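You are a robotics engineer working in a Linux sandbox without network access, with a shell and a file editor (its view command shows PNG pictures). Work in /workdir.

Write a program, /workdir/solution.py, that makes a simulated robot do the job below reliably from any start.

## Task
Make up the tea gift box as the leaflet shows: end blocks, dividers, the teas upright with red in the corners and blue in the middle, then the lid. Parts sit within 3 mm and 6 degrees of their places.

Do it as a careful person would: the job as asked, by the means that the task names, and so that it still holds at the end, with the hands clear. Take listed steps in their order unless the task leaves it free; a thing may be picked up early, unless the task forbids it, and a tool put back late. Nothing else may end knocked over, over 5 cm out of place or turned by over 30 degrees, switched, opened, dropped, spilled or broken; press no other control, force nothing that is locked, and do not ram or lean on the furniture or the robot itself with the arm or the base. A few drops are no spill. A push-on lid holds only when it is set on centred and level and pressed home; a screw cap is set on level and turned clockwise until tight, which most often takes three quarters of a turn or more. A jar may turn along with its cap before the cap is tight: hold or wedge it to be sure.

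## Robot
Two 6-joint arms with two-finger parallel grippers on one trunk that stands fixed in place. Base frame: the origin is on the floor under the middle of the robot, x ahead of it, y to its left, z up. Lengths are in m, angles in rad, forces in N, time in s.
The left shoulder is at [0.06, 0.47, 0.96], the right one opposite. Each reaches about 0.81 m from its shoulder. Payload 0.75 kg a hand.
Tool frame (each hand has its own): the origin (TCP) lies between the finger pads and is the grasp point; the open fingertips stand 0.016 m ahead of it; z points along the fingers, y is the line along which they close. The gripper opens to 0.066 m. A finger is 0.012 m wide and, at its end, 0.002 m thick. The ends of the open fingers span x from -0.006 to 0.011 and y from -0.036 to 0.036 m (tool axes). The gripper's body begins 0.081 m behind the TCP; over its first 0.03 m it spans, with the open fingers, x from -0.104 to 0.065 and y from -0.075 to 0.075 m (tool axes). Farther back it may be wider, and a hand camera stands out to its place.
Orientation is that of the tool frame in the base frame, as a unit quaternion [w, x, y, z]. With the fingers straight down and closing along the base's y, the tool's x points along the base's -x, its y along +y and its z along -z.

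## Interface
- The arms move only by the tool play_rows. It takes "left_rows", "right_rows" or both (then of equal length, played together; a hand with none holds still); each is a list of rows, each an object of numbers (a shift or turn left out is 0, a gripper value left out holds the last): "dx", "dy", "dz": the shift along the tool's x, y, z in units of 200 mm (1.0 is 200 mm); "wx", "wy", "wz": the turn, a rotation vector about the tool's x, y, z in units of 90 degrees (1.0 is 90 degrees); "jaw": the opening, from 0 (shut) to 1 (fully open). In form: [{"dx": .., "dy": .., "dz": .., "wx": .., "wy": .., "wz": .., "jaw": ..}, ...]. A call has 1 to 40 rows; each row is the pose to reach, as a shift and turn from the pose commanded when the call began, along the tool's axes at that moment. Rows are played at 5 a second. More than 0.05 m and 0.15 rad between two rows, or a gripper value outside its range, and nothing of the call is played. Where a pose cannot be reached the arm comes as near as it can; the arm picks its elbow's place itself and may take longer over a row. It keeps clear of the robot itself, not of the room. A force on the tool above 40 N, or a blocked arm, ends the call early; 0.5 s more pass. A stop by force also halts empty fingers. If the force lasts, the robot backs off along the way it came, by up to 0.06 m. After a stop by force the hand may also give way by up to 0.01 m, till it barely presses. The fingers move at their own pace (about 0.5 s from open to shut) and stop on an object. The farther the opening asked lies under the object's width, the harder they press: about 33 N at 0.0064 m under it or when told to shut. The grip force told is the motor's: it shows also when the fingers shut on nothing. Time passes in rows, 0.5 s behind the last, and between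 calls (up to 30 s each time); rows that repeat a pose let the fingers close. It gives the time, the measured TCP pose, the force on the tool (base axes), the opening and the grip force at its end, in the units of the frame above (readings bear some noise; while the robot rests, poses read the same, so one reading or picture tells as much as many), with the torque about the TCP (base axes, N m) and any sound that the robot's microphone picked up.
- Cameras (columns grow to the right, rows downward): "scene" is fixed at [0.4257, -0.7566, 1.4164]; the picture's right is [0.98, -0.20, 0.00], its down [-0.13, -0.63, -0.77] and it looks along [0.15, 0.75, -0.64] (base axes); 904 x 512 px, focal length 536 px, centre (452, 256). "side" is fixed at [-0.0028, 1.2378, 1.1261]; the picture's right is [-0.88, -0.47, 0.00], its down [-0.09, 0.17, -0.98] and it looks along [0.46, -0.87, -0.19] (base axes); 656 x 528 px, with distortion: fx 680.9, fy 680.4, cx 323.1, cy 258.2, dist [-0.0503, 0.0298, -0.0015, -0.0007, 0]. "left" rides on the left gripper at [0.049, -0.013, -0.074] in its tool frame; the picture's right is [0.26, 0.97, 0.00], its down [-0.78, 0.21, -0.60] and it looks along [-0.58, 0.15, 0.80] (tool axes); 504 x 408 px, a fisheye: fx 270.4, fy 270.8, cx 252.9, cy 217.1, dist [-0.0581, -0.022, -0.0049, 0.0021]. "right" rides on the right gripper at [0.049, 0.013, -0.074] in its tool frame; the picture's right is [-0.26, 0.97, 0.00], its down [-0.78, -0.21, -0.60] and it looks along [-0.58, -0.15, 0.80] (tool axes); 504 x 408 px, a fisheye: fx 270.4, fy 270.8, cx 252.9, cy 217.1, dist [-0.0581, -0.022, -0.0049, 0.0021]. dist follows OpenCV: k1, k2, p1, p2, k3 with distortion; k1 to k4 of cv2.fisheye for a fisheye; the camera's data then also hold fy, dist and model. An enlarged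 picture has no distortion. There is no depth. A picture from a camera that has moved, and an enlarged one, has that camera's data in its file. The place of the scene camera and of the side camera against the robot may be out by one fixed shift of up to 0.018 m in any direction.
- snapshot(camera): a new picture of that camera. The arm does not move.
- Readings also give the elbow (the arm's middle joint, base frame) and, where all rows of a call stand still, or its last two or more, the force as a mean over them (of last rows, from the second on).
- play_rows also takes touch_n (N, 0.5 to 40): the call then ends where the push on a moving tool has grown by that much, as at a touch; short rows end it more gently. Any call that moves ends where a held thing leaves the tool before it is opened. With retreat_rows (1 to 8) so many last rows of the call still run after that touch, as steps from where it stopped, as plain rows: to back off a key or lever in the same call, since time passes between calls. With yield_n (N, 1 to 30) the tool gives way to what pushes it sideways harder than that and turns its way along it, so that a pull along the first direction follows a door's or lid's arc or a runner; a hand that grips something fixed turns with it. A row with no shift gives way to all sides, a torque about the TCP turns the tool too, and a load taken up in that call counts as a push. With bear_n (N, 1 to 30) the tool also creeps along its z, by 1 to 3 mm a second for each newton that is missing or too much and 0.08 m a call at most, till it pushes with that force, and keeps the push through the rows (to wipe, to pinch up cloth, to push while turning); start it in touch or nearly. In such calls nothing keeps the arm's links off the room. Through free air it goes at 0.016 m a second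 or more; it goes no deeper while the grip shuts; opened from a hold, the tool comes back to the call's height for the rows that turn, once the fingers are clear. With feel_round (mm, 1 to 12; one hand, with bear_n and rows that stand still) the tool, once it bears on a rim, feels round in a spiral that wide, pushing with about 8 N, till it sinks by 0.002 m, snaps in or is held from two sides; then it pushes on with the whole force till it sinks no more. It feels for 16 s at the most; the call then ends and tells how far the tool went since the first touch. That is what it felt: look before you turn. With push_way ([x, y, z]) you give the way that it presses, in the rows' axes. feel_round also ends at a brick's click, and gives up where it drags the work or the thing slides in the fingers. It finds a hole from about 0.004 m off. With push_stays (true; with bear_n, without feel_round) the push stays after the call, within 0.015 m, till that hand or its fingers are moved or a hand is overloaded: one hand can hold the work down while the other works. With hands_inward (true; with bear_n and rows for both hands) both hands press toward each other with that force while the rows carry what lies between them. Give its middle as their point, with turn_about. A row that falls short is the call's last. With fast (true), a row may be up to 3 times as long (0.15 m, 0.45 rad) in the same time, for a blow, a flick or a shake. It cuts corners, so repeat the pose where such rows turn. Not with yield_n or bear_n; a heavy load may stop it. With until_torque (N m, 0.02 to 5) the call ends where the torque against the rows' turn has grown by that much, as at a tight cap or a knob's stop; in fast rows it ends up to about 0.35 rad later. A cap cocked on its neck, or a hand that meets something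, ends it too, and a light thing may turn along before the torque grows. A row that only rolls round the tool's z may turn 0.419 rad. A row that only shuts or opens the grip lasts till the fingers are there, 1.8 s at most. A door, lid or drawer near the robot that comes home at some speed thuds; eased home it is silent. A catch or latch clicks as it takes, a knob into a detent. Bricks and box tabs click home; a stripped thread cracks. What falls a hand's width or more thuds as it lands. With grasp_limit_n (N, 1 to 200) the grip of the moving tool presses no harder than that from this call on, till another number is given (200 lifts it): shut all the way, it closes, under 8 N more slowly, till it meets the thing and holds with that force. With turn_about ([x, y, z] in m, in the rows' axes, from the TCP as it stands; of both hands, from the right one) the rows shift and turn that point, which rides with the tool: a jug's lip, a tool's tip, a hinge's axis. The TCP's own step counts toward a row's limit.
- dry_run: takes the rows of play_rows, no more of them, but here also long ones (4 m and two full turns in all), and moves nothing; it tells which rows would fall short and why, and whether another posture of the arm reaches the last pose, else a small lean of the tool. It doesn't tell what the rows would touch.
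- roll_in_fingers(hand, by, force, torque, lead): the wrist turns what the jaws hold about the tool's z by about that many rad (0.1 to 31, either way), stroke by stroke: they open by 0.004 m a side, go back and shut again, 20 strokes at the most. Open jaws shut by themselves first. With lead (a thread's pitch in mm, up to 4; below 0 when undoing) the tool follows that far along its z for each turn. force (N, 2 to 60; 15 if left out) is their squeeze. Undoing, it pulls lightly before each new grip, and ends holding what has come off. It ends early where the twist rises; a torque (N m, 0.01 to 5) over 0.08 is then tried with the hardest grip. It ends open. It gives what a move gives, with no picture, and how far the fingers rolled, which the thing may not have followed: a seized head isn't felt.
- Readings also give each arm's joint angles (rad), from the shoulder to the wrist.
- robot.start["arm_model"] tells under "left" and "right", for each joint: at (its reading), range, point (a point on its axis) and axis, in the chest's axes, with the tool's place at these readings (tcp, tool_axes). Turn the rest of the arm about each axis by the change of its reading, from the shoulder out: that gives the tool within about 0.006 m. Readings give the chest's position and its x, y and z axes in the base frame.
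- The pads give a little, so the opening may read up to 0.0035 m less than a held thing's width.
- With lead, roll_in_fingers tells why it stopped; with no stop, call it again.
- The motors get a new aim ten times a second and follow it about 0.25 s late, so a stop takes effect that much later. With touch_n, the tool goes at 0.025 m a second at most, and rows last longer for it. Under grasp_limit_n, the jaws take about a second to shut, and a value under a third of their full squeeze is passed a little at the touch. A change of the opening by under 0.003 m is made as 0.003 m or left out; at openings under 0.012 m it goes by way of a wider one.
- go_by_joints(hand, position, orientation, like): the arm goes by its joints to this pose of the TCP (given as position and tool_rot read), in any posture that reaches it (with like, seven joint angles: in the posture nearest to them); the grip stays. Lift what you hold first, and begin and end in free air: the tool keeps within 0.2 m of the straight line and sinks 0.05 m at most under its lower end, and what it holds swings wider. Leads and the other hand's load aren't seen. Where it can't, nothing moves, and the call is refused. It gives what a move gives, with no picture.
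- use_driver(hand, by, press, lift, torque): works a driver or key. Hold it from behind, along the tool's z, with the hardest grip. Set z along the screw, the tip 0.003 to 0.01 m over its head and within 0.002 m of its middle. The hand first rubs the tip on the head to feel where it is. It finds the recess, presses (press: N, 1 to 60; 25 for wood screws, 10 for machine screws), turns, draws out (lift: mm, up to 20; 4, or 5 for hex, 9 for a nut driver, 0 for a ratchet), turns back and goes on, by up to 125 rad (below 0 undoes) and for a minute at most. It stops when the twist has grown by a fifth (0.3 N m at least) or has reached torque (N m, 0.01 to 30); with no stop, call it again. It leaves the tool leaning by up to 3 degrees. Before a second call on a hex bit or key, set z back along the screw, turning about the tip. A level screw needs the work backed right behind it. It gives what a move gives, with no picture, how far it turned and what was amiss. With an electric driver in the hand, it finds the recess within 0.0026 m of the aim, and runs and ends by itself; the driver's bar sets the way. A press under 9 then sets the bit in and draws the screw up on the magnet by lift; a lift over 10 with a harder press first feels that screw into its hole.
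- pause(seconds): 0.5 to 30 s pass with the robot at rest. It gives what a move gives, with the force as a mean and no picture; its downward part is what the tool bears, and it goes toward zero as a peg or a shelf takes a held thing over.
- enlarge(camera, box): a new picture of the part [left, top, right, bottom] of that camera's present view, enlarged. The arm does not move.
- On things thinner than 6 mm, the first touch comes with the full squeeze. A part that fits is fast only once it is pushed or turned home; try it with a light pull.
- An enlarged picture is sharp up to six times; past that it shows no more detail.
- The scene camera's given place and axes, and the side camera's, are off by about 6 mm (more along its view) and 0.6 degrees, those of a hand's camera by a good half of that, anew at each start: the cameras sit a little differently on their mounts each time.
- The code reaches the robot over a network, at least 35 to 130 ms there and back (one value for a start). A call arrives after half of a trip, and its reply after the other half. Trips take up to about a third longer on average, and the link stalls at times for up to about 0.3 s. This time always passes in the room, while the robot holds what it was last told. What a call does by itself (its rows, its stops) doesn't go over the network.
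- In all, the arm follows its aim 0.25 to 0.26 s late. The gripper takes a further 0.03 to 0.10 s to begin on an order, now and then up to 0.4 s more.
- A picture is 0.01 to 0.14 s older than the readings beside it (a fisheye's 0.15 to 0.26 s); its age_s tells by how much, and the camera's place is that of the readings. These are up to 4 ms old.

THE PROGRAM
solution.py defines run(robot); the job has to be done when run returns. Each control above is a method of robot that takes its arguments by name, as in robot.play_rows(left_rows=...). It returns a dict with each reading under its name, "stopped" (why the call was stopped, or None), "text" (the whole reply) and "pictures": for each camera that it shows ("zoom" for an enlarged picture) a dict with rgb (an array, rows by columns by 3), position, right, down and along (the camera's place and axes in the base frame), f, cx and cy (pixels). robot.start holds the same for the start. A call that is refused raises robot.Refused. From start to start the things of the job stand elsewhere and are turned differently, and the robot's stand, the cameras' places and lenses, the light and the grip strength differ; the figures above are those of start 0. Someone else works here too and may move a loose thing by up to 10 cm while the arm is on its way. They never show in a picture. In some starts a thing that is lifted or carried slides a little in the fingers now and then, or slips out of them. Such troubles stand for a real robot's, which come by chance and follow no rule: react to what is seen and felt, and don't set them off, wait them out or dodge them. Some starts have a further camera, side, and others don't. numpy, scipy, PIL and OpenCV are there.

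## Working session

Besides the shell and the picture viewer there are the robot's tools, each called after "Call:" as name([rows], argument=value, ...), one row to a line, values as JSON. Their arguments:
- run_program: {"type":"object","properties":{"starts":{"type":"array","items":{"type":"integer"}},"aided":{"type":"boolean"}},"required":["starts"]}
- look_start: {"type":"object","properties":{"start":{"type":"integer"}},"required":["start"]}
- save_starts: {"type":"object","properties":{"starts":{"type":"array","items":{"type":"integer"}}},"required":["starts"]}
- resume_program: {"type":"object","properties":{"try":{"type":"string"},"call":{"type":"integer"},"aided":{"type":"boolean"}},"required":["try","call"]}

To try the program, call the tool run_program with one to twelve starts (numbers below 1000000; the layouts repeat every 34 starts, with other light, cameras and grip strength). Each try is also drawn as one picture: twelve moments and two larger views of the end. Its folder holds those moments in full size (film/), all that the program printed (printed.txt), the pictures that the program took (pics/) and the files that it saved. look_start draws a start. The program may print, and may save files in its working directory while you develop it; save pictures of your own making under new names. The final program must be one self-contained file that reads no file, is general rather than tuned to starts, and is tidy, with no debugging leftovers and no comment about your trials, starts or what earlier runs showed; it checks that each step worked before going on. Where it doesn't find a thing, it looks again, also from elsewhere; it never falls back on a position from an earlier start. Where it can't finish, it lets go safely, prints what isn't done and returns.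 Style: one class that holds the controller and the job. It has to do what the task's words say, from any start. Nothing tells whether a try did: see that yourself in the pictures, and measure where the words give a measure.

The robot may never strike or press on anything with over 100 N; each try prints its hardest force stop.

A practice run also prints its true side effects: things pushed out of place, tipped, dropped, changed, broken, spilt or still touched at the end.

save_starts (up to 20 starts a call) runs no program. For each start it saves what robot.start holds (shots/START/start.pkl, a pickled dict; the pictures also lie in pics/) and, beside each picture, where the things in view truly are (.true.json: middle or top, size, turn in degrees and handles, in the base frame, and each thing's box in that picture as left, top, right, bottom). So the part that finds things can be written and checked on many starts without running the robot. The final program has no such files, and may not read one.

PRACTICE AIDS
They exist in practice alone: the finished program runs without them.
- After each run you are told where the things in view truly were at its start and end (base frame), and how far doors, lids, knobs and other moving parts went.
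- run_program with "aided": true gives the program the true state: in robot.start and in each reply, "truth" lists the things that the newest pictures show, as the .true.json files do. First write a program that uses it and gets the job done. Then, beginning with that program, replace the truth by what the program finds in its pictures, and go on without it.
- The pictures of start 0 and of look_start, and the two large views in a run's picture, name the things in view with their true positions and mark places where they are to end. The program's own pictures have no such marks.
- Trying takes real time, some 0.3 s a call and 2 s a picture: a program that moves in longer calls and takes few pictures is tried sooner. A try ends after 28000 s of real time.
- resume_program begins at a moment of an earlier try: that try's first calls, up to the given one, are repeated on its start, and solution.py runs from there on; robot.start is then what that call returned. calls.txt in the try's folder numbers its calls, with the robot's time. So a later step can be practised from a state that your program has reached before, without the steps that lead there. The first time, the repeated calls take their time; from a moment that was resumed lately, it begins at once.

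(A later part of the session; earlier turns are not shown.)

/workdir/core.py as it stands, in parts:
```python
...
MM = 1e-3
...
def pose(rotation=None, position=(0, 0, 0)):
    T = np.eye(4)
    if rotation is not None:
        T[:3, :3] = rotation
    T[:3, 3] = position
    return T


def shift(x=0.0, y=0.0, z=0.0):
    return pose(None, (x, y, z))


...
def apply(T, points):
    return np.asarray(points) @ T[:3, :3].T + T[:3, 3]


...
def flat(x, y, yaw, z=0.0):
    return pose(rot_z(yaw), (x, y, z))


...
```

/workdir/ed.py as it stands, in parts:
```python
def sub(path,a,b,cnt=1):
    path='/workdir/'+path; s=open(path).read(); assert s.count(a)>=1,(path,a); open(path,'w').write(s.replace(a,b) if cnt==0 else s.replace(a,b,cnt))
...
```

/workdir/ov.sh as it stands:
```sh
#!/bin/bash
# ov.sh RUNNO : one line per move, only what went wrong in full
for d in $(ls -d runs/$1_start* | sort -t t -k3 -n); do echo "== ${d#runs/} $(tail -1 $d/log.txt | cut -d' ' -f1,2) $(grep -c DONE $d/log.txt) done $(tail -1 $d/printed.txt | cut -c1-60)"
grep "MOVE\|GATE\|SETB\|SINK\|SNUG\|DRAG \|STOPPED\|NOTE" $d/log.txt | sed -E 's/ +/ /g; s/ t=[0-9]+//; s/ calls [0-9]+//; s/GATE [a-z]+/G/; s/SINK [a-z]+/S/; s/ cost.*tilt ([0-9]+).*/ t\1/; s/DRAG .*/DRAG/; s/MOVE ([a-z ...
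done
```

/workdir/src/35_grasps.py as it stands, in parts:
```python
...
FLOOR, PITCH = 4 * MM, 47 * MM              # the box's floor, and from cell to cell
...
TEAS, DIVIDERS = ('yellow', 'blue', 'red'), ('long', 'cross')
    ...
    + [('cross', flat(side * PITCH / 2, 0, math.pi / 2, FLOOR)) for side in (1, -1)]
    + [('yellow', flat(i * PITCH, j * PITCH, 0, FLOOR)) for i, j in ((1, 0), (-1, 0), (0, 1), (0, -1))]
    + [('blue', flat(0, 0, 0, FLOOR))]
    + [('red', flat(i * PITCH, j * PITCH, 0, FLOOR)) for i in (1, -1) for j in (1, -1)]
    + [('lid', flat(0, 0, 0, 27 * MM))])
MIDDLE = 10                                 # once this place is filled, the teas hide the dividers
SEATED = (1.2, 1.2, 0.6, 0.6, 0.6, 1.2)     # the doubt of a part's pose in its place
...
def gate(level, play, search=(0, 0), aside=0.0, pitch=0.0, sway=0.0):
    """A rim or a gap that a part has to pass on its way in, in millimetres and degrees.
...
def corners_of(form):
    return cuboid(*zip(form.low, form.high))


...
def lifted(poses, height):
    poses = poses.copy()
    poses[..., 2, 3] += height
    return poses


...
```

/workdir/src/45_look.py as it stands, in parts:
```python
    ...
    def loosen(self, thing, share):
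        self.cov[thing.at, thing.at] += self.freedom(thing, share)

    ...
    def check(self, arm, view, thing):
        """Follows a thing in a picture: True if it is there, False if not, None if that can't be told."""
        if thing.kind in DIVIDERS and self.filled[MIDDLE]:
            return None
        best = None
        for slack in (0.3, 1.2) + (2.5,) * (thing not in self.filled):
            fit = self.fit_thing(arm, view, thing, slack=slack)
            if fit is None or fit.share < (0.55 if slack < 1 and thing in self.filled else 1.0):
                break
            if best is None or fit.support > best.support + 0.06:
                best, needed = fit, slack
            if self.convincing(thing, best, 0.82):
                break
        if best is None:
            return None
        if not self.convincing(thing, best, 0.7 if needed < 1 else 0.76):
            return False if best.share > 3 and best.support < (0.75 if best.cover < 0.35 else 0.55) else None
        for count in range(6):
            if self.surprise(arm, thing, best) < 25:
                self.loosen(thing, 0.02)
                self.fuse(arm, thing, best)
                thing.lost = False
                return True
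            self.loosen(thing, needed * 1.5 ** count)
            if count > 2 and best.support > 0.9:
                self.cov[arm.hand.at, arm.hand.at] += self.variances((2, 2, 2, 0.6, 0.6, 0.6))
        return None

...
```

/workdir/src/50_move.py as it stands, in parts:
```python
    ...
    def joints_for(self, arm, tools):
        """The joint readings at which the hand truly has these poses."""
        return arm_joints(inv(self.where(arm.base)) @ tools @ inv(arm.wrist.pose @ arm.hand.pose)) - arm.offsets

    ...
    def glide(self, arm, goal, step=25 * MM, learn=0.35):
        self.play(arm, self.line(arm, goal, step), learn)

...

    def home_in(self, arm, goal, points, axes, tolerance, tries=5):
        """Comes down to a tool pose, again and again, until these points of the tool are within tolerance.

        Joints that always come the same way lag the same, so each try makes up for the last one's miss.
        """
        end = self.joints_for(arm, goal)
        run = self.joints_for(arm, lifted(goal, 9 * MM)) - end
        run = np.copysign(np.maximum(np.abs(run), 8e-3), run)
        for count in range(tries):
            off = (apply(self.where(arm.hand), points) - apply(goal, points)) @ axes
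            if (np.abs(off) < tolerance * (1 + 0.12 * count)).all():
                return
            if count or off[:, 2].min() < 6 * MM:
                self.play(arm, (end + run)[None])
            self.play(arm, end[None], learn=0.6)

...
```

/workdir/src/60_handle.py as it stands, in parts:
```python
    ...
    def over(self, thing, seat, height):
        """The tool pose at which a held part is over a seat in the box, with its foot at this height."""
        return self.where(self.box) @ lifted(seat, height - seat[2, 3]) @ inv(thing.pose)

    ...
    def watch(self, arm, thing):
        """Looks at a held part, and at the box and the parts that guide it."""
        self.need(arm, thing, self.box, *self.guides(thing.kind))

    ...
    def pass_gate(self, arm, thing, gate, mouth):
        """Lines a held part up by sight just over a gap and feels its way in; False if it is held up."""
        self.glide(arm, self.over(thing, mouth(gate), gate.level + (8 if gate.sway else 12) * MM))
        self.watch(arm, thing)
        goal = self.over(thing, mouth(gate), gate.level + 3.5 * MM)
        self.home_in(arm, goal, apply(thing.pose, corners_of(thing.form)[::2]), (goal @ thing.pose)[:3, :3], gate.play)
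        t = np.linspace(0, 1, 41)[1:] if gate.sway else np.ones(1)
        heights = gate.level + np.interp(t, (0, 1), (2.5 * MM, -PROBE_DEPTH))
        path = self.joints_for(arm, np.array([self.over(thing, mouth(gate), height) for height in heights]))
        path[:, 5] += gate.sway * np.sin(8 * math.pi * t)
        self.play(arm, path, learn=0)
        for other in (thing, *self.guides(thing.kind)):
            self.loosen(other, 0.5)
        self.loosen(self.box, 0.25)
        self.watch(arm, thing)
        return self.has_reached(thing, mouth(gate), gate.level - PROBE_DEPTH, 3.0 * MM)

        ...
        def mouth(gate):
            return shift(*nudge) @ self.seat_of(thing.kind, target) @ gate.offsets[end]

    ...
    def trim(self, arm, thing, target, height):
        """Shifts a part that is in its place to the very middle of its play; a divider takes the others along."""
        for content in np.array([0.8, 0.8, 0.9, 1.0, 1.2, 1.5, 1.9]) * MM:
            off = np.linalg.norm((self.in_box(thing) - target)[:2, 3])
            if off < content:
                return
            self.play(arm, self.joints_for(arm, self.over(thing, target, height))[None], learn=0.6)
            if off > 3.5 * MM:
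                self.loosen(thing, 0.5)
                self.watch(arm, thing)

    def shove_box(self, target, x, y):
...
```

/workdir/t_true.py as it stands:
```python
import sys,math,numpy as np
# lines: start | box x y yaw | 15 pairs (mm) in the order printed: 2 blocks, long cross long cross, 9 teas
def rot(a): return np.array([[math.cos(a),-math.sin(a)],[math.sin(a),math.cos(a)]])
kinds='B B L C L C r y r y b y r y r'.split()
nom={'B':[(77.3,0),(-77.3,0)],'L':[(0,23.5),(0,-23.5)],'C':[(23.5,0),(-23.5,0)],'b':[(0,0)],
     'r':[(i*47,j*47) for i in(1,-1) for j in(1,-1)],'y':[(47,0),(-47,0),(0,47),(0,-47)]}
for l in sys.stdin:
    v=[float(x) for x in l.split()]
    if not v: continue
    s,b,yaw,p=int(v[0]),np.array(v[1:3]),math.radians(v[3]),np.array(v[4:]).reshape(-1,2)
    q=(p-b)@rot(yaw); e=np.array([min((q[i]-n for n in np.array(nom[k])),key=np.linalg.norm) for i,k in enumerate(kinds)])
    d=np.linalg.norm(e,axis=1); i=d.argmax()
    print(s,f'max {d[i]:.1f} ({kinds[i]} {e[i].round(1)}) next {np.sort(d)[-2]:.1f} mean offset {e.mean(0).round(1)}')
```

```bash
cd /workdir; cp -r src old/src_042pre; cat > /tmp/e.py <<'E'
from ed import *
sub('src/35_grasps.py',"""    + [('yellow', flat(i * PITCH, j * PITCH, 0, FLOOR)) for i, j in ((1, 0), (-1, 0), (0, 1), (0, -1))]
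    + [('blue', flat(0, 0, 0, FLOOR))]
""","""    + [('blue', flat(0, 0, 0, FLOOR))]
    + [('yellow', flat(i * PITCH, j * PITCH, 0, FLOOR)) for i, j in ((1, 0), (-1, 0), (0, 1), (0, -1))]
""")
sub('src/35_grasps.py',"MIDDLE = 10                                 # once this place is filled, the teas hide the dividers",
"HIDING = slice(6, 11)                       # once these places are filled, the teas hide the dividers")
sub('src/45_look.py',"self.filled[MIDDLE]","all(self.filled[HIDING])")
sub('src/50_move.py',"""    def home_in(self, arm, goal, points, axes, tolerance, tries=5):
        \"\"\"Comes down to a tool pose, again and again, until these points of the tool are within tolerance.

        Joints that always come the same way lag the same, so each try makes up for the last one's miss.
        \"\"\"
        end = self.joints_for(arm, goal)
        run = self.joints_for(arm, lifted(goal, 9 * MM)) - end
        run = np.copysign(np.maximum(np.abs(run), 8e-3), run)
        for count in range(tries):
""","""    def home_in(self, arm, goal, points, axes, tolerance, aside=(0, 0)):
        \"\"\"Comes down to a tool pose, again and again, until these points of the tool are within tolerance.

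        Joints that always come the same way lag the same, so each try makes up for the last one's miss.
        The tries begin a little higher, and aside by this much.
        \"\"\"
        end = self.joints_for(arm, goal)
        run = self.joints_for(arm, shift(*aside, 9 * MM) @ goal) - end
        run = np.copysign(np.maximum(np.abs(run), 8e-3), run)
        for count in range(5):
""")
sub('src/60_handle.py',"""        \"\"\"Lines a held part up by sight just over a gap and feels its way in; False if it is held up.\"\"\"
        self.glide(arm, self.over(thing, mouth(gate), gate.level + (8 if gate.sway else 12) * MM))
        self.watch(arm, thing)
        goal = self.over(thing, mouth(gate), gate.level + 3.5 * MM)
        self.home_in(arm, goal, apply(thing.pose, corners_of(thing.form)[::2]), (goal @ thing.pose)[:3, :3], gate.play)
""","""        \"\"\"Lines a held part up by sight just over a gap and feels its way in; False if it is held up.

        A tea keeps away from the block beside it, whose foot kicks the dividers along if its top is pushed.
        \"\"\"
        aside = self.box.pose[:2, 0] * -0.04 * mouth(gate)[0, 3] * (thing.kind in TEAS)
        self.glide(arm, shift(*aside / 2) @ self.over(thing, mouth(gate), gate.level + (8 if gate.sway else 12) * MM))
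        self.watch(arm, thing)
        goal, feet = self.over(thing, mouth(gate), gate.level + 3.5 * MM), corners_of(thing.form)[::2]
        self.home_in(arm, goal, apply(thing.pose, feet), (goal @ thing.pose)[:3, :3], gate.play, aside)
""")
sub('src/60_handle.py',"""            if off > 3.5 * MM:
                self.loosen(thing, 0.5)
                self.watch(arm, thing)
""","""            self.loosen(thing, 0.5 if off > 3.5 * MM else 0.2)
            self.loosen(self.box, 0.1)
            self.watch(arm, thing)
""")
E
PYTHONPATH=. python /tmp/e.py; grep -n "MIDDLE\|tries=" src/* tail*.py | head; python build.py tail.py tail_dev.py; python -c "import solution"; python t_unused.py
```

```text
meth __init__
imp time
imp copy
meth __init__
meth __getattr__
attr seat 2189
long [2117, 2145, 2168, 2177, 2180, 2184, 2188, 2200, 2205, 2208, 2209, 2225, 2230, 2241, 2300]
```

Call:
run_program(starts=[147,148,149,150,151,152,153,154,155,156,157,158])

```text
start 147: the program ran to its end; ended at 1051 s after 986 calls; force stops 0; side effects: none; picture: runs/042_start147/film.png
truly, at the start (base frame, m): tea gift box middle [0.436, 0.106, 0.76], turned -178.0 degrees; grooved end block middle [0.533, -0.207, 0.768], turned 142.0 degrees; grooved end block middle [0.616, -0.156, 0.768], turned -5.0 degrees; long divider middle [0.311, 0.32, 0.768], turned -76.0 degrees; cross divider middle [0.342, 0.328, 0.768], turned -76.0 degrees; long divider middle [0.373, 0.336, 0.768], turned -76.0 degrees; cross divider middle [0.404, 0.343, 0.768], turned -76.0 degrees; little tea carton middle [0.452, -0.383, 0.766], turned -104.0 degrees; tea tube middle [0.47, -0.302, 0.766], turned 89.0 degrees; little tea carton middle [0.341, -0.007, 0.766], turned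 -3.0 degrees; tea tube middle [0.494, -0.452, 0.766], turned -53.0 degrees; little tea carton middle [0.348, -0.301, 0.766], turned 45.0 degrees; tea tube middle [0.373, -0.187, 0.766], turned 128.0 degrees; little tea carton middle [0.47, -0.04, 0.766], turned -147.0 degrees; tea tube middle [0.638, 0.07, 0.766], turned -80.0 degrees; little tea carton middle [0.283, -0.191, 0.766], turned 43.0 degrees
truly, at the end (base frame, m): tea gift box middle [0.358, 0.061, 0.76], turned -174.0 degrees; grooved end block middle [0.281, 0.052, 0.772], turned -174.0 degrees; grooved end block middle [0.434, 0.071, 0.772], turned 6.0 degrees; long divider middle [0.355, 0.085, 0.762], turned 7.0 degrees; cross divider middle [0.334, 0.059, 0.762], turned -84.0 degrees; long divider middle [0.36, 0.038, 0.762], turned 7.0 degrees; cross divider middle [0.381, 0.064, 0.762], turned -85.0 degrees; little tea carton middle [0.316, 0.009, 0.77], turned -84.0 degrees; tea tube middle [0.312, 0.057, 0.77], turned 109.0 degrees; little tea carton middle [0.409, 0.02, 0.77], turned -83.0 degrees; tea tube middle [0.405, 0.067, 0.77], turned -25.0 degrees; little tea carton middle [0.357, 0.06, 0.77], turned -174.0 degrees; tea tube middle [0.362, 0.015, 0.77], turned 164.0 degrees; little tea carton middle [0.401, 0.114, 0.77], turned -84.0 degrees; tea tube middle [0.354, 0.109, 0.77], turned 173.0 degrees; little tea carton middle [0.307, 0.104, 0.77], turned 96.0 degrees
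The gift box is made up.

start 148: the program ran to its end; ended at 1222 s after 1111 calls; force stops 0; side effects: none; picture: runs/042_start148/film.png
truly, at the start (base frame, m): tea gift box middle [0.597, -0.019, 0.76], turned 18.0 degrees; grooved end block middle [0.434, 0.036, 0.768], turned -160.0 degrees; grooved end block middle [0.645, -0.183, 0.768], turned -55.0 degrees; long divider middle [0.348, 0.306, 0.768], turned -91.0 degrees; cross divider middle [0.38, 0.306, 0.768], turned -91.0 degrees; long divider middle [0.412, 0.306, 0.768], turned -91.0 degrees; cross divider middle [0.444, 0.305, 0.768], turned -91.0 degrees; little tea carton middle [0.568, -0.491, 0.766], turned 174.0 degrees; tea tube middle [0.361, 0.068, 0.766], turned -25.0 degrees; little tea carton middle [0.41, -0.076, 0.766], turned 72.0 degrees; tea tube middle [0.458, -0.225, 0.766], turned -97.0 degrees; little tea carton middle [0.383, -0.493, 0.766], turned -8.0 degrees; tea tube middle [0.667, -0.308, 0.766], turned -58.0 degrees; little tea carton middle [0.537, -0.245, 0.766], turned -113.0 degrees; tea tube middle [0.381, -0.277, 0.766], turned 13.0 degrees; little tea carton middle [0.479, -0.366, 0.766], turned 13.0 degrees
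truly, at the end (base frame, m): tea gift box middle [0.47, -0.048, 0.76], turned -48.0 degrees; grooved end block middle [0.419, 0.008, 0.772], turned 133.0 degrees; grooved end block middle [0.522, -0.105, 0.772], turned -48.0 degrees; long divider middle [0.453, -0.065, 0.762], turned 132.0 degrees; cross divider middle [0.486, -0.066, 0.762], turned 41.0 degrees; long divider middle [0.488, -0.033, 0.762], turned -47.0 degrees; cross divider middle [0.455, -0.032, 0.762], turned -138.0 degrees; little tea carton middle [0.537, -0.052, 0.77], turned -138.0 degrees; tea tube middle [0.44, -0.016, 0.77], turned -20.0 degrees; little tea carton middle [0.466, -0.114, 0.77], turned -47.0 degrees; tea tube middle [0.435, -0.08, 0.77], turned -77.0 degrees; little tea carton middle [0.471, -0.049, 0.77], turned 42.0 degrees; tea tube middle [0.505, -0.017, 0.77], turned -30.0 degrees; little tea carton middle [0.474, 0.017, 0.77], turned -48.0 degrees; tea tube middle [0.501, -0.084, 0.77], turned -52.0 degrees; little tea carton middle [0.404, -0.046, 0.77], turned -48.0 degrees
The gift box is made up.

start 149: the program ran to its end; ended at 1126 s after 1015 calls; force stops 0; side effects: none; picture: runs/042_start149/film.png
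truly, at the start (base frame, m): tea gift box middle [0.449, 0.135, 0.76], turned 166.0 degrees; grooved end block middle [0.521, -0.015, 0.768], turned -117.0 degrees; grooved end block middle [0.518, -0.326, 0.768], turned 25.0 degrees; long divider middle [0.325, 0.43, 0.768], turned -82.0 degrees; cross divider middle [0.357, 0.434, 0.768], turned -82.0 degrees; long divider middle [0.389, 0.439, 0.768], turned -82.0 degrees; cross divider middle [0.42, 0.443, 0.768], turned -82.0 degrees; little tea carton middle [0.421, -0.332, 0.766], turned -179.0 degrees; tea tube middle [0.397, -0.09, 0.766], turned -116.0 degrees; little tea carton middle [0.645, -0.231, 0.766], turned 131.0 degrees; tea tube middle [0.486, -0.163, 0.766], turned -25.0 degrees; little tea carton middle [0.659, -0.351, 0.766], turned -132.0 degrees; tea tube middle [0.428, -0.233, 0.766], turned 24.0 degrees; little tea carton middle [0.597, -0.143, 0.766], turned -12.0 degrees; tea tube middle [0.353, 0.003, 0.766], turned -89.0 degrees; little tea carton middle [0.311, -0.222, 0.766], turned -46.0 degrees
truly, at the end (base frame, m): tea gift box middle [0.376, -0.028, 0.76], turned 108.0 degrees; grooved end block middle [0.352, 0.045, 0.772], turned 108.0 degrees; grooved end block middle [0.4, -0.102, 0.772], turned -72.0 degrees; long divider middle [0.398, -0.021, 0.762], turned -72.0 degrees; cross divider middle [0.368, -0.006, 0.762], turned -162.0 degrees; long divider middle [0.354, -0.035, 0.762], turned -72.0 degrees; cross divider middle [0.383, -0.05, 0.762], turned -162.0 degrees; little tea carton middle [0.436, -0.058, 0.77], turned -72.0 degrees; tea tube middle [0.332, -0.043, 0.77], turned -114.0 degrees; little tea carton middle [0.315, 0.002, 0.77], turned -162.0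 degrees; tea tube middle [0.421, -0.014, 0.77], turned -7.0 degrees; little tea carton middle [0.376, -0.028, 0.77], turned -161.0 degrees; tea tube middle [0.388, -0.071, 0.77], turned 100.0 degrees; little tea carton middle [0.407, 0.031, 0.77], turned 108.0 degrees; tea tube middle [0.361, 0.016, 0.77], turned -101.0 degrees; little tea carton middle [0.346, -0.088, 0.77], turned 18.0 degrees
Setback: stopped in row 4 (right hand): the held thing left the tool; the commanded pose is now the measured one
Setback: stopped in row 4 (left hand): the held thing left the tool; the commanded pose is now the measured one
The gift box is made up.

start 150: the program ran to its end; ended at 1125 s after 1044 calls; force stops 0; side effects: none; picture: runs/042_start150/film.png
truly, at the start (base frame, m): tea gift box middle [0.555, 0.089, 0.76], turned -180.0 degrees; grooved end block middle [0.609, -0.116, 0.768], turned -68.0 degrees; grooved end block middle [0.487, -0.344, 0.768], turned 112.0 degrees; long divider middle [0.294, 0.33, 0.768], turned -83.0 degrees; cross divider middle [0.326, 0.334, 0.768], turned -83.0 degrees; long divider middle [0.358, 0.337, 0.768], turned -83.0 degrees; cross divider middle [0.39, 0.341, 0.768], turned -83.0 degrees; little tea carton middle [0.468, -0.426, 0.766], turned 119.0 degrees; tea tube middle [0.642, -0.426, 0.766], turned -135.0 degrees; little tea carton middle [0.537, -0.199, 0.766], turned 17.0 degrees; tea tube middle [0.312, -0.262, 0.766], turned 133.0 degrees; little tea carton middle [0.606, -0.283, 0.766], turned 83.0 degrees; tea tube middle [0.459, -0.167, 0.766], turned 24.0 degrees; little tea carton middle [0.345, 0.064, 0.766], turned -73.0 degrees; tea tube middle [0.421, -0.235, 0.766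], turned 17.0 degrees; little tea carton middle [0.427, -0.028, 0.766], turned 167.0 degrees
truly, at the end (base frame, m): tea gift box middle [0.368, -0.015, 0.76], turned 1.0 degrees; grooved end block middle [0.29, -0.015, 0.772], turned -179.0 degrees; grooved end block middle [0.445, -0.014, 0.772], turned 1.0 degrees; long divider middle [0.368, 0.009, 0.762], turned -180.0 degrees; cross divider middle [0.392, -0.015, 0.762], turned -88.0 degrees; long divider middle [0.369, -0.039, 0.762], turned -180.0 degrees; cross divider middle [0.345, -0.015, 0.762], turned -89.0 degrees; little tea carton middle [0.323, -0.062, 0.77], turned 91.0 degrees; tea tube middle [0.367, 0.032, 0.77], turned -81.0 degrees; little tea carton middle [0.413, 0.032, 0.77], turned 0.0 degrees; tea tube middle [0.416, -0.015, 0.77], turned 104.0 degrees; little tea carton middle [0.369, -0.015, 0.77], turned -180.0 degrees; tea tube middle [0.369, -0.062, 0.77], turned 59.0 degrees; little tea carton middle [0.319, 0.032, 0.77], turned 0.0 degrees; tea tube middle [0.321, -0.015, 0.77], turned -3.0 degrees; little tea carton middle [0.415, -0.061, 0.77], turned 91.0 degrees
The gift box is made up.

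start 151: the program ran to its end; ended at 1152 s after 1052 calls; force stops 0; side effects: none; picture: runs/042_start151/film.png
truly, at the start (base frame, m): tea gift box middle [0.552, -0.014, 0.76], turned -169.0 degrees; grooved end block middle [0.571, -0.16, 0.768], turned -93.0 degrees; grooved end block middle [0.559, -0.231, 0.768], turned -77.0 degrees; long divider middle [0.362, 0.284, 0.768], turned -86.0 degrees; cross divider middle [0.393, 0.286, 0.768], turned -86.0 degrees; long divider middle [0.425, 0.288, 0.768], turned -86.0 degrees; cross divider middle [0.457, 0.29, 0.768], turned -86.0 degrees; little tea carton middle [0.586, -0.393, 0.766], turned 149.0 degrees; tea tube middle [0.399, -0.011, 0.766], turned -112.0 degrees; little tea carton middle [0.458, -0.162, 0.766], turned -147.0 degrees; tea tube middle [0.463, -0.338, 0.766], turned -111.0 degrees; little tea carton middle [0.36, -0.413, 0.766], turned -77.0 degrees; tea tube middle [0.541, -0.323, 0.766], turned -20.0 degrees; little tea carton middle [0.526, -0.468, 0.766], turned -129.0 degrees; tea tube middle [0.364, -0.315, 0.766], turned 14.0 degrees; little tea carton middle [0.377, -0.128, 0.766], turned -3.0 degrees
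truly, at the end (base frame, m): tea gift box middle [0.441, 0.02, 0.76], turned -177.0 degrees; grooved end block middle [0.364, 0.016, 0.772], turned -177.0 degrees; grooved end block middle [0.518, 0.025, 0.772], turned 3.0 degrees; long divider middle [0.441, -0.002, 0.762], turned 3.0 degrees; cross divider middle [0.464, 0.022, 0.762], turned -88.0 degrees; long divider middle [0.439, 0.044, 0.762], turned 3.0 degrees; cross divider middle [0.417, 0.02, 0.762], turned -88.0 degrees; little tea carton middle [0.491, -0.023, 0.77], turned -177.0 degrees; tea tube middle [0.439, 0.068, 0.77], turned -141.0 degrees; little tea carton middle [0.396, -0.029, 0.77], turned -177.0 degrees; tea tube middle [0.394, 0.017, 0.77], turned -91.0 degrees; little tea carton middle [0.441, 0.022, 0.77], turned 93.0 degrees; tea tube middle [0.443, -0.027, 0.77], turned 5.0 degrees; little tea carton middle [0.391, 0.064, 0.77], turned -86.0 degrees; tea tube middle [0.488, 0.023, 0.77], turned 124.0 degrees; little tea carton middle [0.486, 0.07, 0.77], turned 93.0 degrees
Setback: the yellow has moved
The gift box is made up.

start 152: the program ran to its end; ended at 1067 s after 1061 calls; force stops 0; side effects: none; picture: runs/042_start152/film.png
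truly, at the start (base frame, m): tea gift box middle [0.414, 0.073, 0.76], turned 170.0 degrees; grooved end block middle [0.675, 0.074, 0.768], turned 21.0 degrees; grooved end block middle [0.532, -0.174, 0.768], turned -76.0 degrees; long divider middle [0.291, 0.288, 0.768], turned -93.0 degrees; cross divider middle [0.323, 0.287, 0.768], turned -93.0 degrees; long divider middle [0.355, 0.285, 0.768], turned -93.0 degrees; cross divider middle [0.387, 0.284, 0.768], turned -93.0 degrees; little tea carton middle [0.412, -0.367, 0.766], turned 13.0 degrees; tea tube middle [0.687, -0.346, 0.766], turned -107.0 degrees; little tea carton middle [0.565, 0.049, 0.766], turned 72.0 degrees; tea tube middle [0.309, -0.091, 0.766], turned -158.0 degrees; little tea carton middle [0.642, -0.151, 0.766], turned -165.0 degrees; tea tube middle [0.391, -0.253, 0.766], turned 66.0 degrees; little tea carton middle [0.592, -0.073, 0.766], turned -79.0 degrees; tea tube middle [0.378, -0.491, 0.766], turned -90.0 degrees; little tea carton middle [0.466, -0.093, 0.766], turned 6.0 degrees
truly, at the end (base frame, m): tea gift box middle [0.386, 0.038, 0.76], turned 85.0 degrees; grooved end block middle [0.393, 0.115, 0.772], turned 85.0 degrees; grooved end block middle [0.378, -0.039, 0.772], turned -96.0 degrees; long divider middle [0.409, 0.035, 0.762], turned -96.0 degrees; cross divider middle [0.383, 0.014, 0.762], turned -6.0 degrees; long divider middle [0.362, 0.04, 0.762], turned -96.0 degrees; cross divider middle [0.388, 0.061, 0.762], turned -6.0 degrees; little tea carton middle [0.426, -0.015, 0.77], turned 84.0 degrees; tea tube middle [0.389, 0.086, 0.77], turned -58.0 degrees; little tea carton middle [0.436, 0.082, 0.77], turned -95.0 degrees; tea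 tube middle [0.381, -0.008, 0.77], turned -133.0 degrees; little tea carton middle [0.386, 0.036, 0.77], turned -96.0 degrees; tea tube middle [0.34, 0.044, 0.77], turned 68.0 degrees; little tea carton middle [0.344, 0.091, 0.77], turned -5.0 degrees; little tea carton middle [0.334, -0.006, 0.77], turned -6.0 degrees; tea box lid middle [0.385, 0.039, 0.796], turned -95.0 degrees
Setback: the block does not lie in its place
Setback: the red has moved
The gift box is made up.

start 153: the program ran to its end; ended at 984 s after 932 calls; force stops 0; side effects: none; picture: runs/042_start153/film.png
truly, at the start (base frame, m): tea gift box middle [0.412, -0.006, 0.76], turned 61.0 degrees; grooved end block middle [0.587, -0.17, 0.768], turned 77.0 degrees; grooved end block middle [0.59, -0.259, 0.768], turned 115.0 degrees; long divider middle [0.298, 0.221, 0.768], turned -85.0 degrees; cross divider middle [0.33, 0.224, 0.768], turned -85.0 degrees; long divider middle [0.362, 0.226, 0.768], turned -85.0 degrees; cross divider middle [0.394, 0.229, 0.768], turned -85.0 degrees; little tea carton middle [0.329, -0.297, 0.766], turned -66.0 degrees; tea tube middle [0.325, -0.224, 0.766], turned -50.0 degrees; little tea carton middle [0.353, -0.413, 0.766], turned 9.0 degrees; tea tube middle [0.574, -0.375, 0.766], turned 0.0 degrees; little tea carton middle [0.528, -0.441, 0.766], turned -152.0 degrees; tea tube middle [0.418, -0.274, 0.766], turned 12.0 degrees; little tea carton middle [0.451, -0.359, 0.766], turned 54.0 degrees; tea tube middle [0.43, -0.176, 0.766], turned 123.0 degrees; little tea carton middle [0.397, -0.492, 0.766], turned -77.0 degrees
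truly, at the end (base frame, m): tea gift box middle [0.357, -0.05, 0.76], turned 82.0 degrees; grooved end block middle [0.347, -0.127, 0.772], turned -98.0 degrees; grooved end block middle [0.368, 0.026, 0.772], turned 82.0 degrees; long divider middle [0.334, -0.047, 0.762], turned -98.0 degrees; cross divider middle [0.361, -0.027, 0.762], turned -8.0 degrees; long divider middle [0.381, -0.054, 0.762], turned -98.0 degrees; cross divider middle [0.355, -0.074, 0.762], turned -8.0 degrees; little tea carton middle [0.302, -0.092, 0.77], turned -8.0 degrees; tea tube middle [0.351, -0.098, 0.77], turned -37.0 degrees; little tea carton middle [0.397, -0.105, 0.77], turned 82.0 degrees; tea tube middle [0.364, -0.003, 0.77], turned 52.0 degrees; little tea carton middle [0.358, -0.051, 0.77], turned -98.0 degrees; tea tube middle [0.404, -0.057, 0.77], turned 4.0 degrees; little tea carton middle [0.41, -0.011, 0.77], turned 172.0 degrees; tea tube middle [0.312, -0.045, 0.77], turned 98.0 degrees; little tea carton middle [0.318, 0.001, 0.77], turned -9.0 degrees
The gift box is made up.

start 154: the program ran to its end; ended at 1048 s after 1034 calls; force stops 0; side effects: none; picture: runs/042_start154/film.png
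truly, at the start (base frame, m): tea gift box middle [0.576, 0.153, 0.76], turned -147.0 degrees; grooved end block middle [0.399, 0.154, 0.768], turned -173.0 degrees; grooved end block middle [0.353, -0.187, 0.768], turned 141.0 degrees; long divider middle [0.311, 0.38, 0.768], turned -80.0 degrees; cross divider middle [0.342, 0.386, 0.768], turned -80.0 degrees; long divider middle [0.374, 0.391, 0.768], turned -80.0 degrees; cross divider middle [0.406, 0.396, 0.768], turned -80.0 degrees; little tea carton middle [0.34, -0.059, 0.766], turned 23.0 degrees; tea tube middle [0.326, -0.295, 0.766], turned -104.0 degrees; little tea carton middle [0.49, -0.397, 0.766], turned -133.0 degrees; tea tube middle [0.469, -0.306, 0.766], turned -55.0 degrees; little tea carton middle [0.544, -0.085, 0.766], turned 158.0 degrees; tea tube middle [0.331, 0.062, 0.766], turned -106.0 degrees; little tea carton middle [0.467, -0.119, 0.766], turned 77.0 degrees; tea tube middle [0.63, -0.011, 0.766], turned -126.0 degrees; little tea carton middle [0.629, -0.082, 0.766], turned 85.0 degrees
truly, at the end (base frame, m): tea gift box middle [0.362, 0.078, 0.76], turned -88.0 degrees; grooved end block middle [0.365, 0.0, 0.772], turned -88.0 degrees; grooved end block middle [0.359, 0.154, 0.772], turned 92.0 degrees; long divider middle [0.339, 0.076, 0.762], turned 92.0 degrees; cross divider middle [0.363, 0.054, 0.762], turned 3.0 degrees; long divider middle [0.386, 0.078, 0.762], turned 92.0 degrees; cross divider middle [0.361, 0.101, 0.762], turned 3.0 degrees; little tea carton middle [0.409, 0.127, 0.77], turned 2.0 degrees; tea tube middle [0.408, 0.08, 0.77], turned 7.0 degrees; little tea carton middle [0.317, 0.028, 0.77], turned 2.0 degrees; tea tube middle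 [0.363, 0.03, 0.77], turned 2.0 degrees; little tea carton middle [0.361, 0.078, 0.77], turned -178.0 degrees; tea tube middle [0.314, 0.076, 0.77], turned -120.0 degrees; little tea carton middle [0.41, 0.031, 0.77], turned -178.0 degrees; tea tube middle [0.359, 0.125, 0.77], turned -170.0 degrees; little tea carton middle [0.313, 0.123, 0.77], turned -178.0 degrees
The gift box is made up.

start 155: the program ran to its end; ended at 1058 s after 1045 calls; force stops 0; side effects: none; picture: runs/042_start155/film.png
truly, at the start (base frame, m): tea gift box middle [0.59, 0.019, 0.76], turned 69.0 degrees; grooved end block middle [0.382, 0.103, 0.768], turned 75.0 degrees; grooved end block middle [0.533, -0.17, 0.768], turned -60.0 degrees; long divider middle [0.288, 0.253, 0.768], turned -92.0 degrees; cross divider middle [0.32, 0.251, 0.768], turned -92.0 degrees; long divider middle [0.352, 0.25, 0.768], turned -92.0 degrees; cross divider middle [0.384, 0.249, 0.768], turned -92.0 degrees; little tea carton middle [0.641, -0.169, 0.766], turned 48.0 degrees; tea tube middle [0.432, -0.021, 0.766], turned 145.0 degrees; little tea carton middle [0.325, -0.267, 0.766], turned -80.0 degrees; tea tube middle [0.414, -0.118, 0.766], turned 124.0 degrees; little tea carton middle [0.397, -0.317, 0.766], turned 85.0 degrees; tea tube middle [0.317, -0.038, 0.766], turned 21.0 degrees; little tea carton middle [0.326, -0.398, 0.766], turned 44.0 degrees; tea tube middle [0.486, -0.387, 0.766], turned -163.0 degrees; little tea carton middle [0.347, -0.531, 0.766], turned -40.0 degrees
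truly, at the end (base frame, m): tea gift box middle [0.377, 0.001, 0.76], turned 123.0 degrees; grooved end block middle [0.337, 0.064, 0.772], turned 123.0 degrees; grooved end block middle [0.418, -0.065, 0.772], turned -57.0 degrees; long divider middle [0.397, 0.012, 0.762], turned -57.0 degrees; cross divider middle [0.365, 0.02, 0.762], turned 33.0 degrees; long divider middle [0.358, -0.013, 0.762], turned -57.0 degrees; cross divider middle [0.39, -0.02, 0.762], turned 33.0 degrees; little tea carton middle [0.392, 0.065, 0.77], turned 33.0 degrees; tea tube middle [0.403, -0.039, 0.77], turned -174.0 degrees; little tea carton middle [0.364, -0.065, 0.77], turned 33.0 degrees; tea tube middle [0.416, 0.026, 0.77], turned 134.0 degrees; little tea carton middle [0.376, 0.0, 0.77], turned 123.0 degrees; tea tube middle [0.351, 0.039, 0.77], turned 54.0 degrees; little tea carton middle [0.442, -0.013, 0.77], turned 32.0 degrees; tea tube middle [0.337, -0.025, 0.77], turned -115.0 degrees; little tea carton middle [0.312, 0.014, 0.77], turned 123.0 degrees
The gift box is made up.

start 156: the program ran to its end; ended at 857 s after 933 calls; force stops 0; side effects: none; picture: runs/042_start156/film.png
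truly, at the start (base frame, m): tea gift box middle [0.378, -0.144, 0.76], turned -87.0 degrees; grooved end block middle [0.515, -0.288, 0.768], turned 78.0 degrees; grooved end block middle [0.556, -0.667, 0.768], turned -44.0 degrees; long divider middle [0.301, 0.058, 0.768], turned -83.0 degrees; cross divider middle [0.332, 0.062, 0.768], turned -83.0 degrees; long divider middle [0.364, 0.066, 0.768], turned -83.0 degrees; cross divider middle [0.396, 0.07, 0.768], turned -83.0 degrees; little tea carton middle [0.532, -0.382, 0.766], turned -114.0 degrees; tea tube middle [0.349, -0.528, 0.766], turned 85.0 degrees; little tea carton middle [0.54, -0.202, 0.766], turned -19.0 degrees; tea tube middle [0.439, -0.605, 0.766], turned -16.0 degrees; little tea carton middle [0.602, -0.543, 0.766], turned -122.0 degrees; tea tube middle [0.61, -0.2, 0.766], turned -89.0 degrees; little tea carton middle [0.409, -0.417, 0.766], turned -57.0 degrees; tea tube middle [0.482, -0.529, 0.766], turned 2.0 degrees; little tea carton middle [0.325, -0.401, 0.766], turned 126.0 degrees
truly, at the end (base frame, m): tea gift box middle [0.396, -0.133, 0.76], turned -88.0 degrees; grooved end block middle [0.394, -0.056, 0.772], turned 92.0 degrees; grooved end block middle [0.4, -0.21, 0.772], turned -88.0 degrees; long divider middle [0.373, -0.133, 0.762], turned -88.0 degrees; cross divider middle [0.396, -0.109, 0.762], turned -178.0 degrees; long divider middle [0.42, -0.131, 0.762], turned -88.0 degrees; cross divider middle [0.398, -0.156, 0.762], turned -178.0 degrees; little tea carton middle [0.441, -0.085, 0.77], turned 2.0 degrees; tea tube middle [0.445, -0.131, 0.77], turned 117.0 degrees; little tea carton middle [0.445, -0.18, 0.77], turned 2.0 degrees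; tea tube middle [0.35, -0.134, 0.77], turned 17.0 degrees; little tea carton middle [0.397, -0.133, 0.77], turned -88.0 degrees; tea tube middle [0.395, -0.087, 0.77], turned -34.0 degrees; little tea carton middle [0.346, -0.088, 0.77], turned 1.0 degrees; tea tube middle [0.398, -0.181, 0.77], turned 79.0 degrees; little tea carton middle [0.351, -0.182, 0.77], turned -178.0 degrees
The gift box is made up.

start 157: the program ran to its end; ended at 1096 s after 1089 calls; force stops 0; side effects: none; picture: runs/042_start157/film.png
truly, at the start (base frame, m): tea gift box middle [0.49, 0.122, 0.76], turned -103.0 degrees; grooved end block middle [0.515, -0.031, 0.768], turned -94.0 degrees; grooved end block middle [0.634, -0.103, 0.768], turned -87.0 degrees; long divider middle [0.285, 0.411, 0.768], turned -91.0 degrees; cross divider middle [0.317, 0.411, 0.768], turned -91.0 degrees; long divider middle [0.349, 0.411, 0.768], turned -91.0 degrees; cross divider middle [0.381, 0.41, 0.768], turned -91.0 degrees; little tea carton middle [0.453, -0.149, 0.766], turned -177.0 degrees; tea tube middle [0.512, -0.212, 0.766], turned 78.0 degrees; little tea carton middle [0.698, -0.335, 0.766], turned -165.0 degrees; tea tube middle [0.607, -0.271, 0.766], turned 5.0 degrees; little tea carton middle [0.383, -0.26, 0.766], turned 43.0 degrees; tea tube middle [0.378, -0.184, 0.766], turned 127.0 degrees; little tea carton middle [0.318, 0.035, 0.766], turned -45.0 degrees; tea tube middle [0.641, 0.027, 0.766], turned 32.0 degrees; little tea carton middle [0.499, -0.28, 0.766], turned 104.0 degrees
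truly, at the end (base frame, m): tea gift box middle [0.363, 0.006, 0.76], turned 78.0 degrees; grooved end block middle [0.379, 0.082, 0.772], turned 79.0 degrees; grooved end block middle [0.348, -0.07, 0.772], turned -102.0 degrees; long divider middle [0.387, 0.001, 0.762], turned -102.0 degrees; cross divider middle [0.368, 0.028, 0.762], turned -12.0 degrees; long divider middle [0.34, 0.01, 0.762], turned -102.0 degrees; cross divider middle [0.359, -0.017, 0.762], turned -11.0 degrees; little tea carton middle [0.307, -0.032, 0.77], turned -101.0 degrees; tea tube middle [0.317, 0.014, 0.77], turned 74.0 degrees; little tea carton middle [0.42, 0.043, 0.77], turned -100.0 degrees; tea tube middle [0.373, 0.052, 0.77], turned 52.0 degrees; little tea carton middle [0.363, 0.005, 0.77], turned 79.0 degrees; tea tube middle [0.354, -0.04, 0.77], turned 169.0 degrees; little tea carton middle [0.327, 0.062, 0.77], turned -101.0 degrees; tea tube middle [0.409, -0.003, 0.77], turned -10.0 degrees; little tea carton middle [0.401, -0.051, 0.77], turned 168.0 degrees
The gift box is made up.

start 158: the program ran to its end; ended at 1117 s after 1104 calls; force stops 0; side effects: none; picture: runs/042_start158/film.png
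truly, at the start (base frame, m): tea gift box middle [0.414, 0.158, 0.76], turned -84.0 degrees; grooved end block middle [0.559, -0.026, 0.768], turned -105.0 degrees; grooved end block middle [0.518, -0.083, 0.768], turned -85.0 degrees; long divider middle [0.345, 0.401, 0.768], turned -90.0 degrees; cross divider middle [0.377, 0.401, 0.768], turned -90.0 degrees; long divider middle [0.409, 0.401, 0.768], turned -90.0 degrees; cross divider middle [0.441, 0.401, 0.768], turned -90.0 degrees; little tea carton middle [0.532, -0.258, 0.766], turned -70.0 degrees; tea tube middle [0.406, -0.278, 0.766], turned 5.0 degrees; little tea carton middle [0.31, -0.07, 0.766], turned 100.0 degrees; tea tube middle [0.606, -0.217, 0.766], turned -120.0 degrees; little tea carton middle [0.442, -0.165, 0.766], turned -17.0 degrees; tea tube middle [0.515, -0.187, 0.766], turned 72.0 degrees; little tea carton middle [0.549, -0.328, 0.766], turned -140.0 degrees; tea tube middle [0.46, -0.369, 0.766], turned 142.0 degrees; little tea carton middle [0.35, 0.012, 0.766], turned -120.0 degrees
truly, at the end (base frame, m): tea gift box middle [0.399, 0.008, 0.76], turned -4.0 degrees; grooved end block middle [0.322, 0.012, 0.772], turned 176.0 degrees; grooved end block middle [0.476, 0.002, 0.772], turned -4.0 degrees; long divider middle [0.397, -0.016, 0.762], turned -4.0 degrees; cross divider middle [0.375, 0.008, 0.762], turned -93.0 degrees; long divider middle [0.4, 0.03, 0.762], turned -3.0 degrees; cross divider middle [0.421, 0.005, 0.762], turned -93.0 degrees; little tea carton middle [0.355, 0.058, 0.77], turned -94.0 degrees; tea tube middle [0.443, 0.006, 0.77], turned 8.0 degrees; little tea carton middle [0.449, 0.053, 0.77], turned -3.0 degrees; tea tube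 middle [0.402, 0.054, 0.77], turned -71.0 degrees; little tea carton middle [0.398, 0.006, 0.77], turned -4.0 degrees; tea tube middle [0.351, 0.01, 0.77], turned 77.0 degrees; little tea carton middle [0.445, -0.043, 0.77], turned 176.0 degrees; tea tube middle [0.396, -0.04, 0.77], turned 175.0 degrees; little tea carton middle [0.348, -0.038, 0.77], turned 176.0 degrees
Setback: the blue does not go in
The gift box is made up.
```

```bash
cd /workdir; cat > true042.txt <<'E'
147 358 61 -174 281 52 434 71 355 85 334 59 360 38 381 64 316 9 312 57 409 20 405 67 357 60 362 15 401 114 354 109 307 104
148 470 -48 -48 419 8 522 -105 453 -65 486 -66 488 -33 455 -32 537 -52 440 -16 466 -114 435 -80 471 -49 505 -17 474 17 501 -84 404 -46
149 376 -28 108 352 45 400 -102 398 -21 368 -6 354 -35 383 -50 436 -58 332 -43 315 2 421 -14 376 -28 388 -71 407 31 361 16 346 -88
150 368 -15 1 290 -15 445 -14 368 9 392 -15 369 -39 345 -15 323 -62 367 32 413 32 416 -15 369 -15 369 -62 319 32 321 -15 415 -61
151 441 20 -177 364 16 518 25 441 -2 464 22 439 44 417 20 491 -23 439 68 396 -29 394 17 441 22 443 -27 391 64 488 23 486 70
153 357 -50 82 347 -127 368 26 334 -47 361 -27 381 -54 355 -74 302 -92 351 -98 397 -105 364 -3 358 -51 404 -57 410 -11 312 -45 318 1
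154 362 78 -88 365 0 359 154 339 76 363 54 386 78 361 101 409 127 408 80 317 28 363 30 361 78 314 76 410 31 359 125 313 123
155 377 1 123 337 64 418 -65 397 12 365 20 358 -13 390 -20 392 65 403 -39 364 -65 416 26 376 0 351 39 442 -13 337 -25 312 14
156 396 -133 -88 394 -56 400 -210 373 -133 396 -109 420 -131 398 -156 441 -85 445 -131 445 -180 350 -134 397 -133 395 -87 346 -88 398 -181 351 -182
157 363 6 78 379 82 348 -70 387 1 368 28 340 10 359 -17 307 -32 317 14 420 43 373 52 363 5 354 -40 327 62 409 -3 401 -51
158 399 8 -4 322 12 476 2 397 -16 375 8 400 30 421 5 355 58 443 6 449 53 402 54 398 6 351 10 445 -43 396 -40 348 -38
E
python t_true.py < true042.txt; echo "152 386 38 85 393 115 378 -39 409 35 383 14 362 40 388 61 426 -15 389 86 436 82 381 -8 386 36 340 44 344 91 339 -1000 334 -6" | python t_true.py; ./ov.sh 042
```

```text
147 max 2.1 (B [ 0.7 -2. ]) next 1.8 mean offset [ 0.1 -0.6]
148 max 3.3 (y [ 3.1 -0.9]) next 1.6 mean offset [ 1.  -0.3]
149 max 3.0 (y [2.4 1.9]) next 1.8 mean offset [-0.1  0.2]
150 max 1.5 (B [-0.7  1.4]) next 1.4 mean offset [0.1 0.1]
151 max 2.0 (b [-0.1 -2. ]) next 1.9 mean offset [ 0.2 -0.7]
153 max 2.8 (r [-2.2  1.6]) next 2.3 mean offset [-0.9 -0.6]
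154 max 1.8 (r [ 1.6 -0.7]) next 1.7 mean offset [ 0.6 -0.2]
155 max 2.8 (B [-2.7 -0.8]) next 1.8 mean offset [-0.9  0.4]
156 max 2.1 (y [-0.3  2. ]) next 1.7 mean offset [0.1 0.6]
157 max 2.2 (r [-0.9 -2. ]) next 1.8 mean offset [-0.3 -0.5]
158 max 3.2 (y [-3.   1.1]) next 2.5 mean offset [-0.4 -0.9]
152 max 992.1 (y [-991.1  -43.6]) next 3.4 mean offset [-66.1  -2.4]
== 042_start147 #986 t=1051 17 done The gift box is made up.
 stage-red DRAG blo blo lon lon cro cro
  #421 M blu r6 t21 | G 60 ok | G 40 X | G 40 X | G 40 X | G 40 ok | S 9 ok
 yel yel yel yel red red red red lid
== 042_start148 #1111 t=1222 19 done The gift box is made up.
 stage-blo DRAG blo stage-blo blo DRAG
  #214 M lon l2 t14 | G 67 X | G 67 ok | G 54 X | G 54 ok | S 5 ok
 DRAG lon cro cro stage-red DRAG blu yel yel
  #688 M yel r9 t28 | G 60 ok | G 40 ok | S 9 ok | NOTE survey right 1 ['yellow'] | NOTE survey left 4 ['yellow'] | NOTE survey right 5 ['yellow']
 yel red red red red lid
== 042_start149 #1015 t=1126 18 done The gift box is made up.
 DRAG blo blo
  #153 M lon l2 t0 | G 67 ok | G 54 X | G 54 ok | S 5 ok
 lon cro cro
  #374 M yel rNone t7 | STOP | !SLIP | NOTE survey right 1 ['yellow']
 stage-yel stage-yel DRAG blu yel yel
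  #628 M yel l8 t14 | STOP | !SLIP | NOTE survey left 1 ['yellow']
 yel yel red red red
  #899 M red r13 t28 | G 60 ok | G 40 X | G 40 X | G 40 ok | S 21 ok
 lid
== 042_start150 #1044 t=1126 19 done The gift box is made up.
 DRAG blo stage-blo blo DRAG lon SNUG
  #261 M lon l2 t7 | G 67 X | G 67 X | G 67 ok | G 54 ok | S 5 ok
 cro cro stage-red stage-red DRAG blu yel yel yel yel red red red red lid
== 042_start151 #1052 t=1152 18 done The gift box is made up.
 DRAG blo stage-blo blo
  #169 M yel rNone t14 | !yellow has moved
 stage-yel DRAG
  #216 M lon l2 t21 | G 67 X | G 67 ok | G 54 ok | S 5 ok
  #283 M lon l3 t21 | G 67 X | G 67 ok | G 54 ok | S 5 ok
 DRAG cro cro DRAG blu yel yel yel yel
  #791 M red r14 t7 | G 60 ok | G 40 X | G 40 ok | S 17 ok
 red red red lid
== 042_start152 #1061 t=1068 18 done The gift box is made up.
 DRAG
  #61 M blo r1 t14 | G 40 ok | !block does not lie in its place
  #108 M blo r1 t14 | G 40 ok | NOTE survey right 1 ['yellow']
 stage-blo blo lon SNUG lon cro cro blu yel yel yel yel red red red
  #932 M red l13 t28 | !red has moved
 stage-red red lid
== 042_start153 #932 t=984 17 done The gift box is made up.
 stage-yel DRAG blo blo DRAG lon lon cro cro DRAG blu yel yel yel yel red red red red lid
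== 042_start154 #1034 t=1048 19 done The gift box is made up.
 blo DRAG stage-blo blo lon lon cro cro stage-yel DRAG blu yel yel yel stage-yel yel red red
  #875 M red r14 t21 | G 60 ok | G 40 X | G 40 ok | S 21 ok
 red lid
== 042_start155 #1045 t=1058 20 done The gift box is made up.
 stage-blo stage-yel DRAG blo blo
  #200 M lon l2 t14 | G 67 ok | G 54 X | G 54 ok | S 5 ok
 SNUG
  #281 M lon l3 t14 | G 67 ok | G 54 X | G 54 ok | S 5 ok
 cro cro stage-yel stage-yel DRAG blu yel yel yel yel red red red red lid
== 042_start156 #933 t=857 16 done The gift box is made up.
 blo blo lon
  #182 M lon r2 t14 | G 67 X | G 67 ok | G 54 ok | S 5 ok
 cro cro blu yel yel yel yel red
  #713 M red r13 t7 | G 60 ok | G 40 X | G 40 X | G 40 ok | S 17 ok
 red red lid
== 042_start157 #1089 t=1096 18 done The gift box is made up.
 DRAG blo DRAG blo DRAG lon
  #238 M lon l2 t7 | G 67 X | G 67 ok | G 54 ok | S 5 ok
 cro cro stage-red DRAG blu yel yel yel stage-yel
  #718 M yel r9 t21 | G 60 ok | G 40 X | G 40 ok | S 9 ok
  #785 M red r11 t0 | G 60 ok | G 40 X | G 40 ok | S 17 ok
 red red
  #954 M red r13 t28 | G 60 ok | G 40 X | G 40 X | G 40 ok | S 21 ok
 lid
== 042_start158 #1104 t=1116 19 done The gift box is made up.
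 DRAG blo stage-blo blo
  #173 M lon l2 t7 | G 67 ok | G 54 X | G 54 ok | S 5 ok
  #233 M lon l3 t7 | G 67 X | G 67 ok | G 54 ok | S 5 ok
 cro cro stage-red stage-red DRAG
  #473 M blu r6 t14 | G 60 ok | G 40 ok | S 5 X | !blue does not go in | NOTE again 1 | G 60 ok | G 40 X | G 40 X | G 40 X | G 40 X | G 40 X | G 40 ok | S 13 ok
 yel yel yel yel red red red red lid
```

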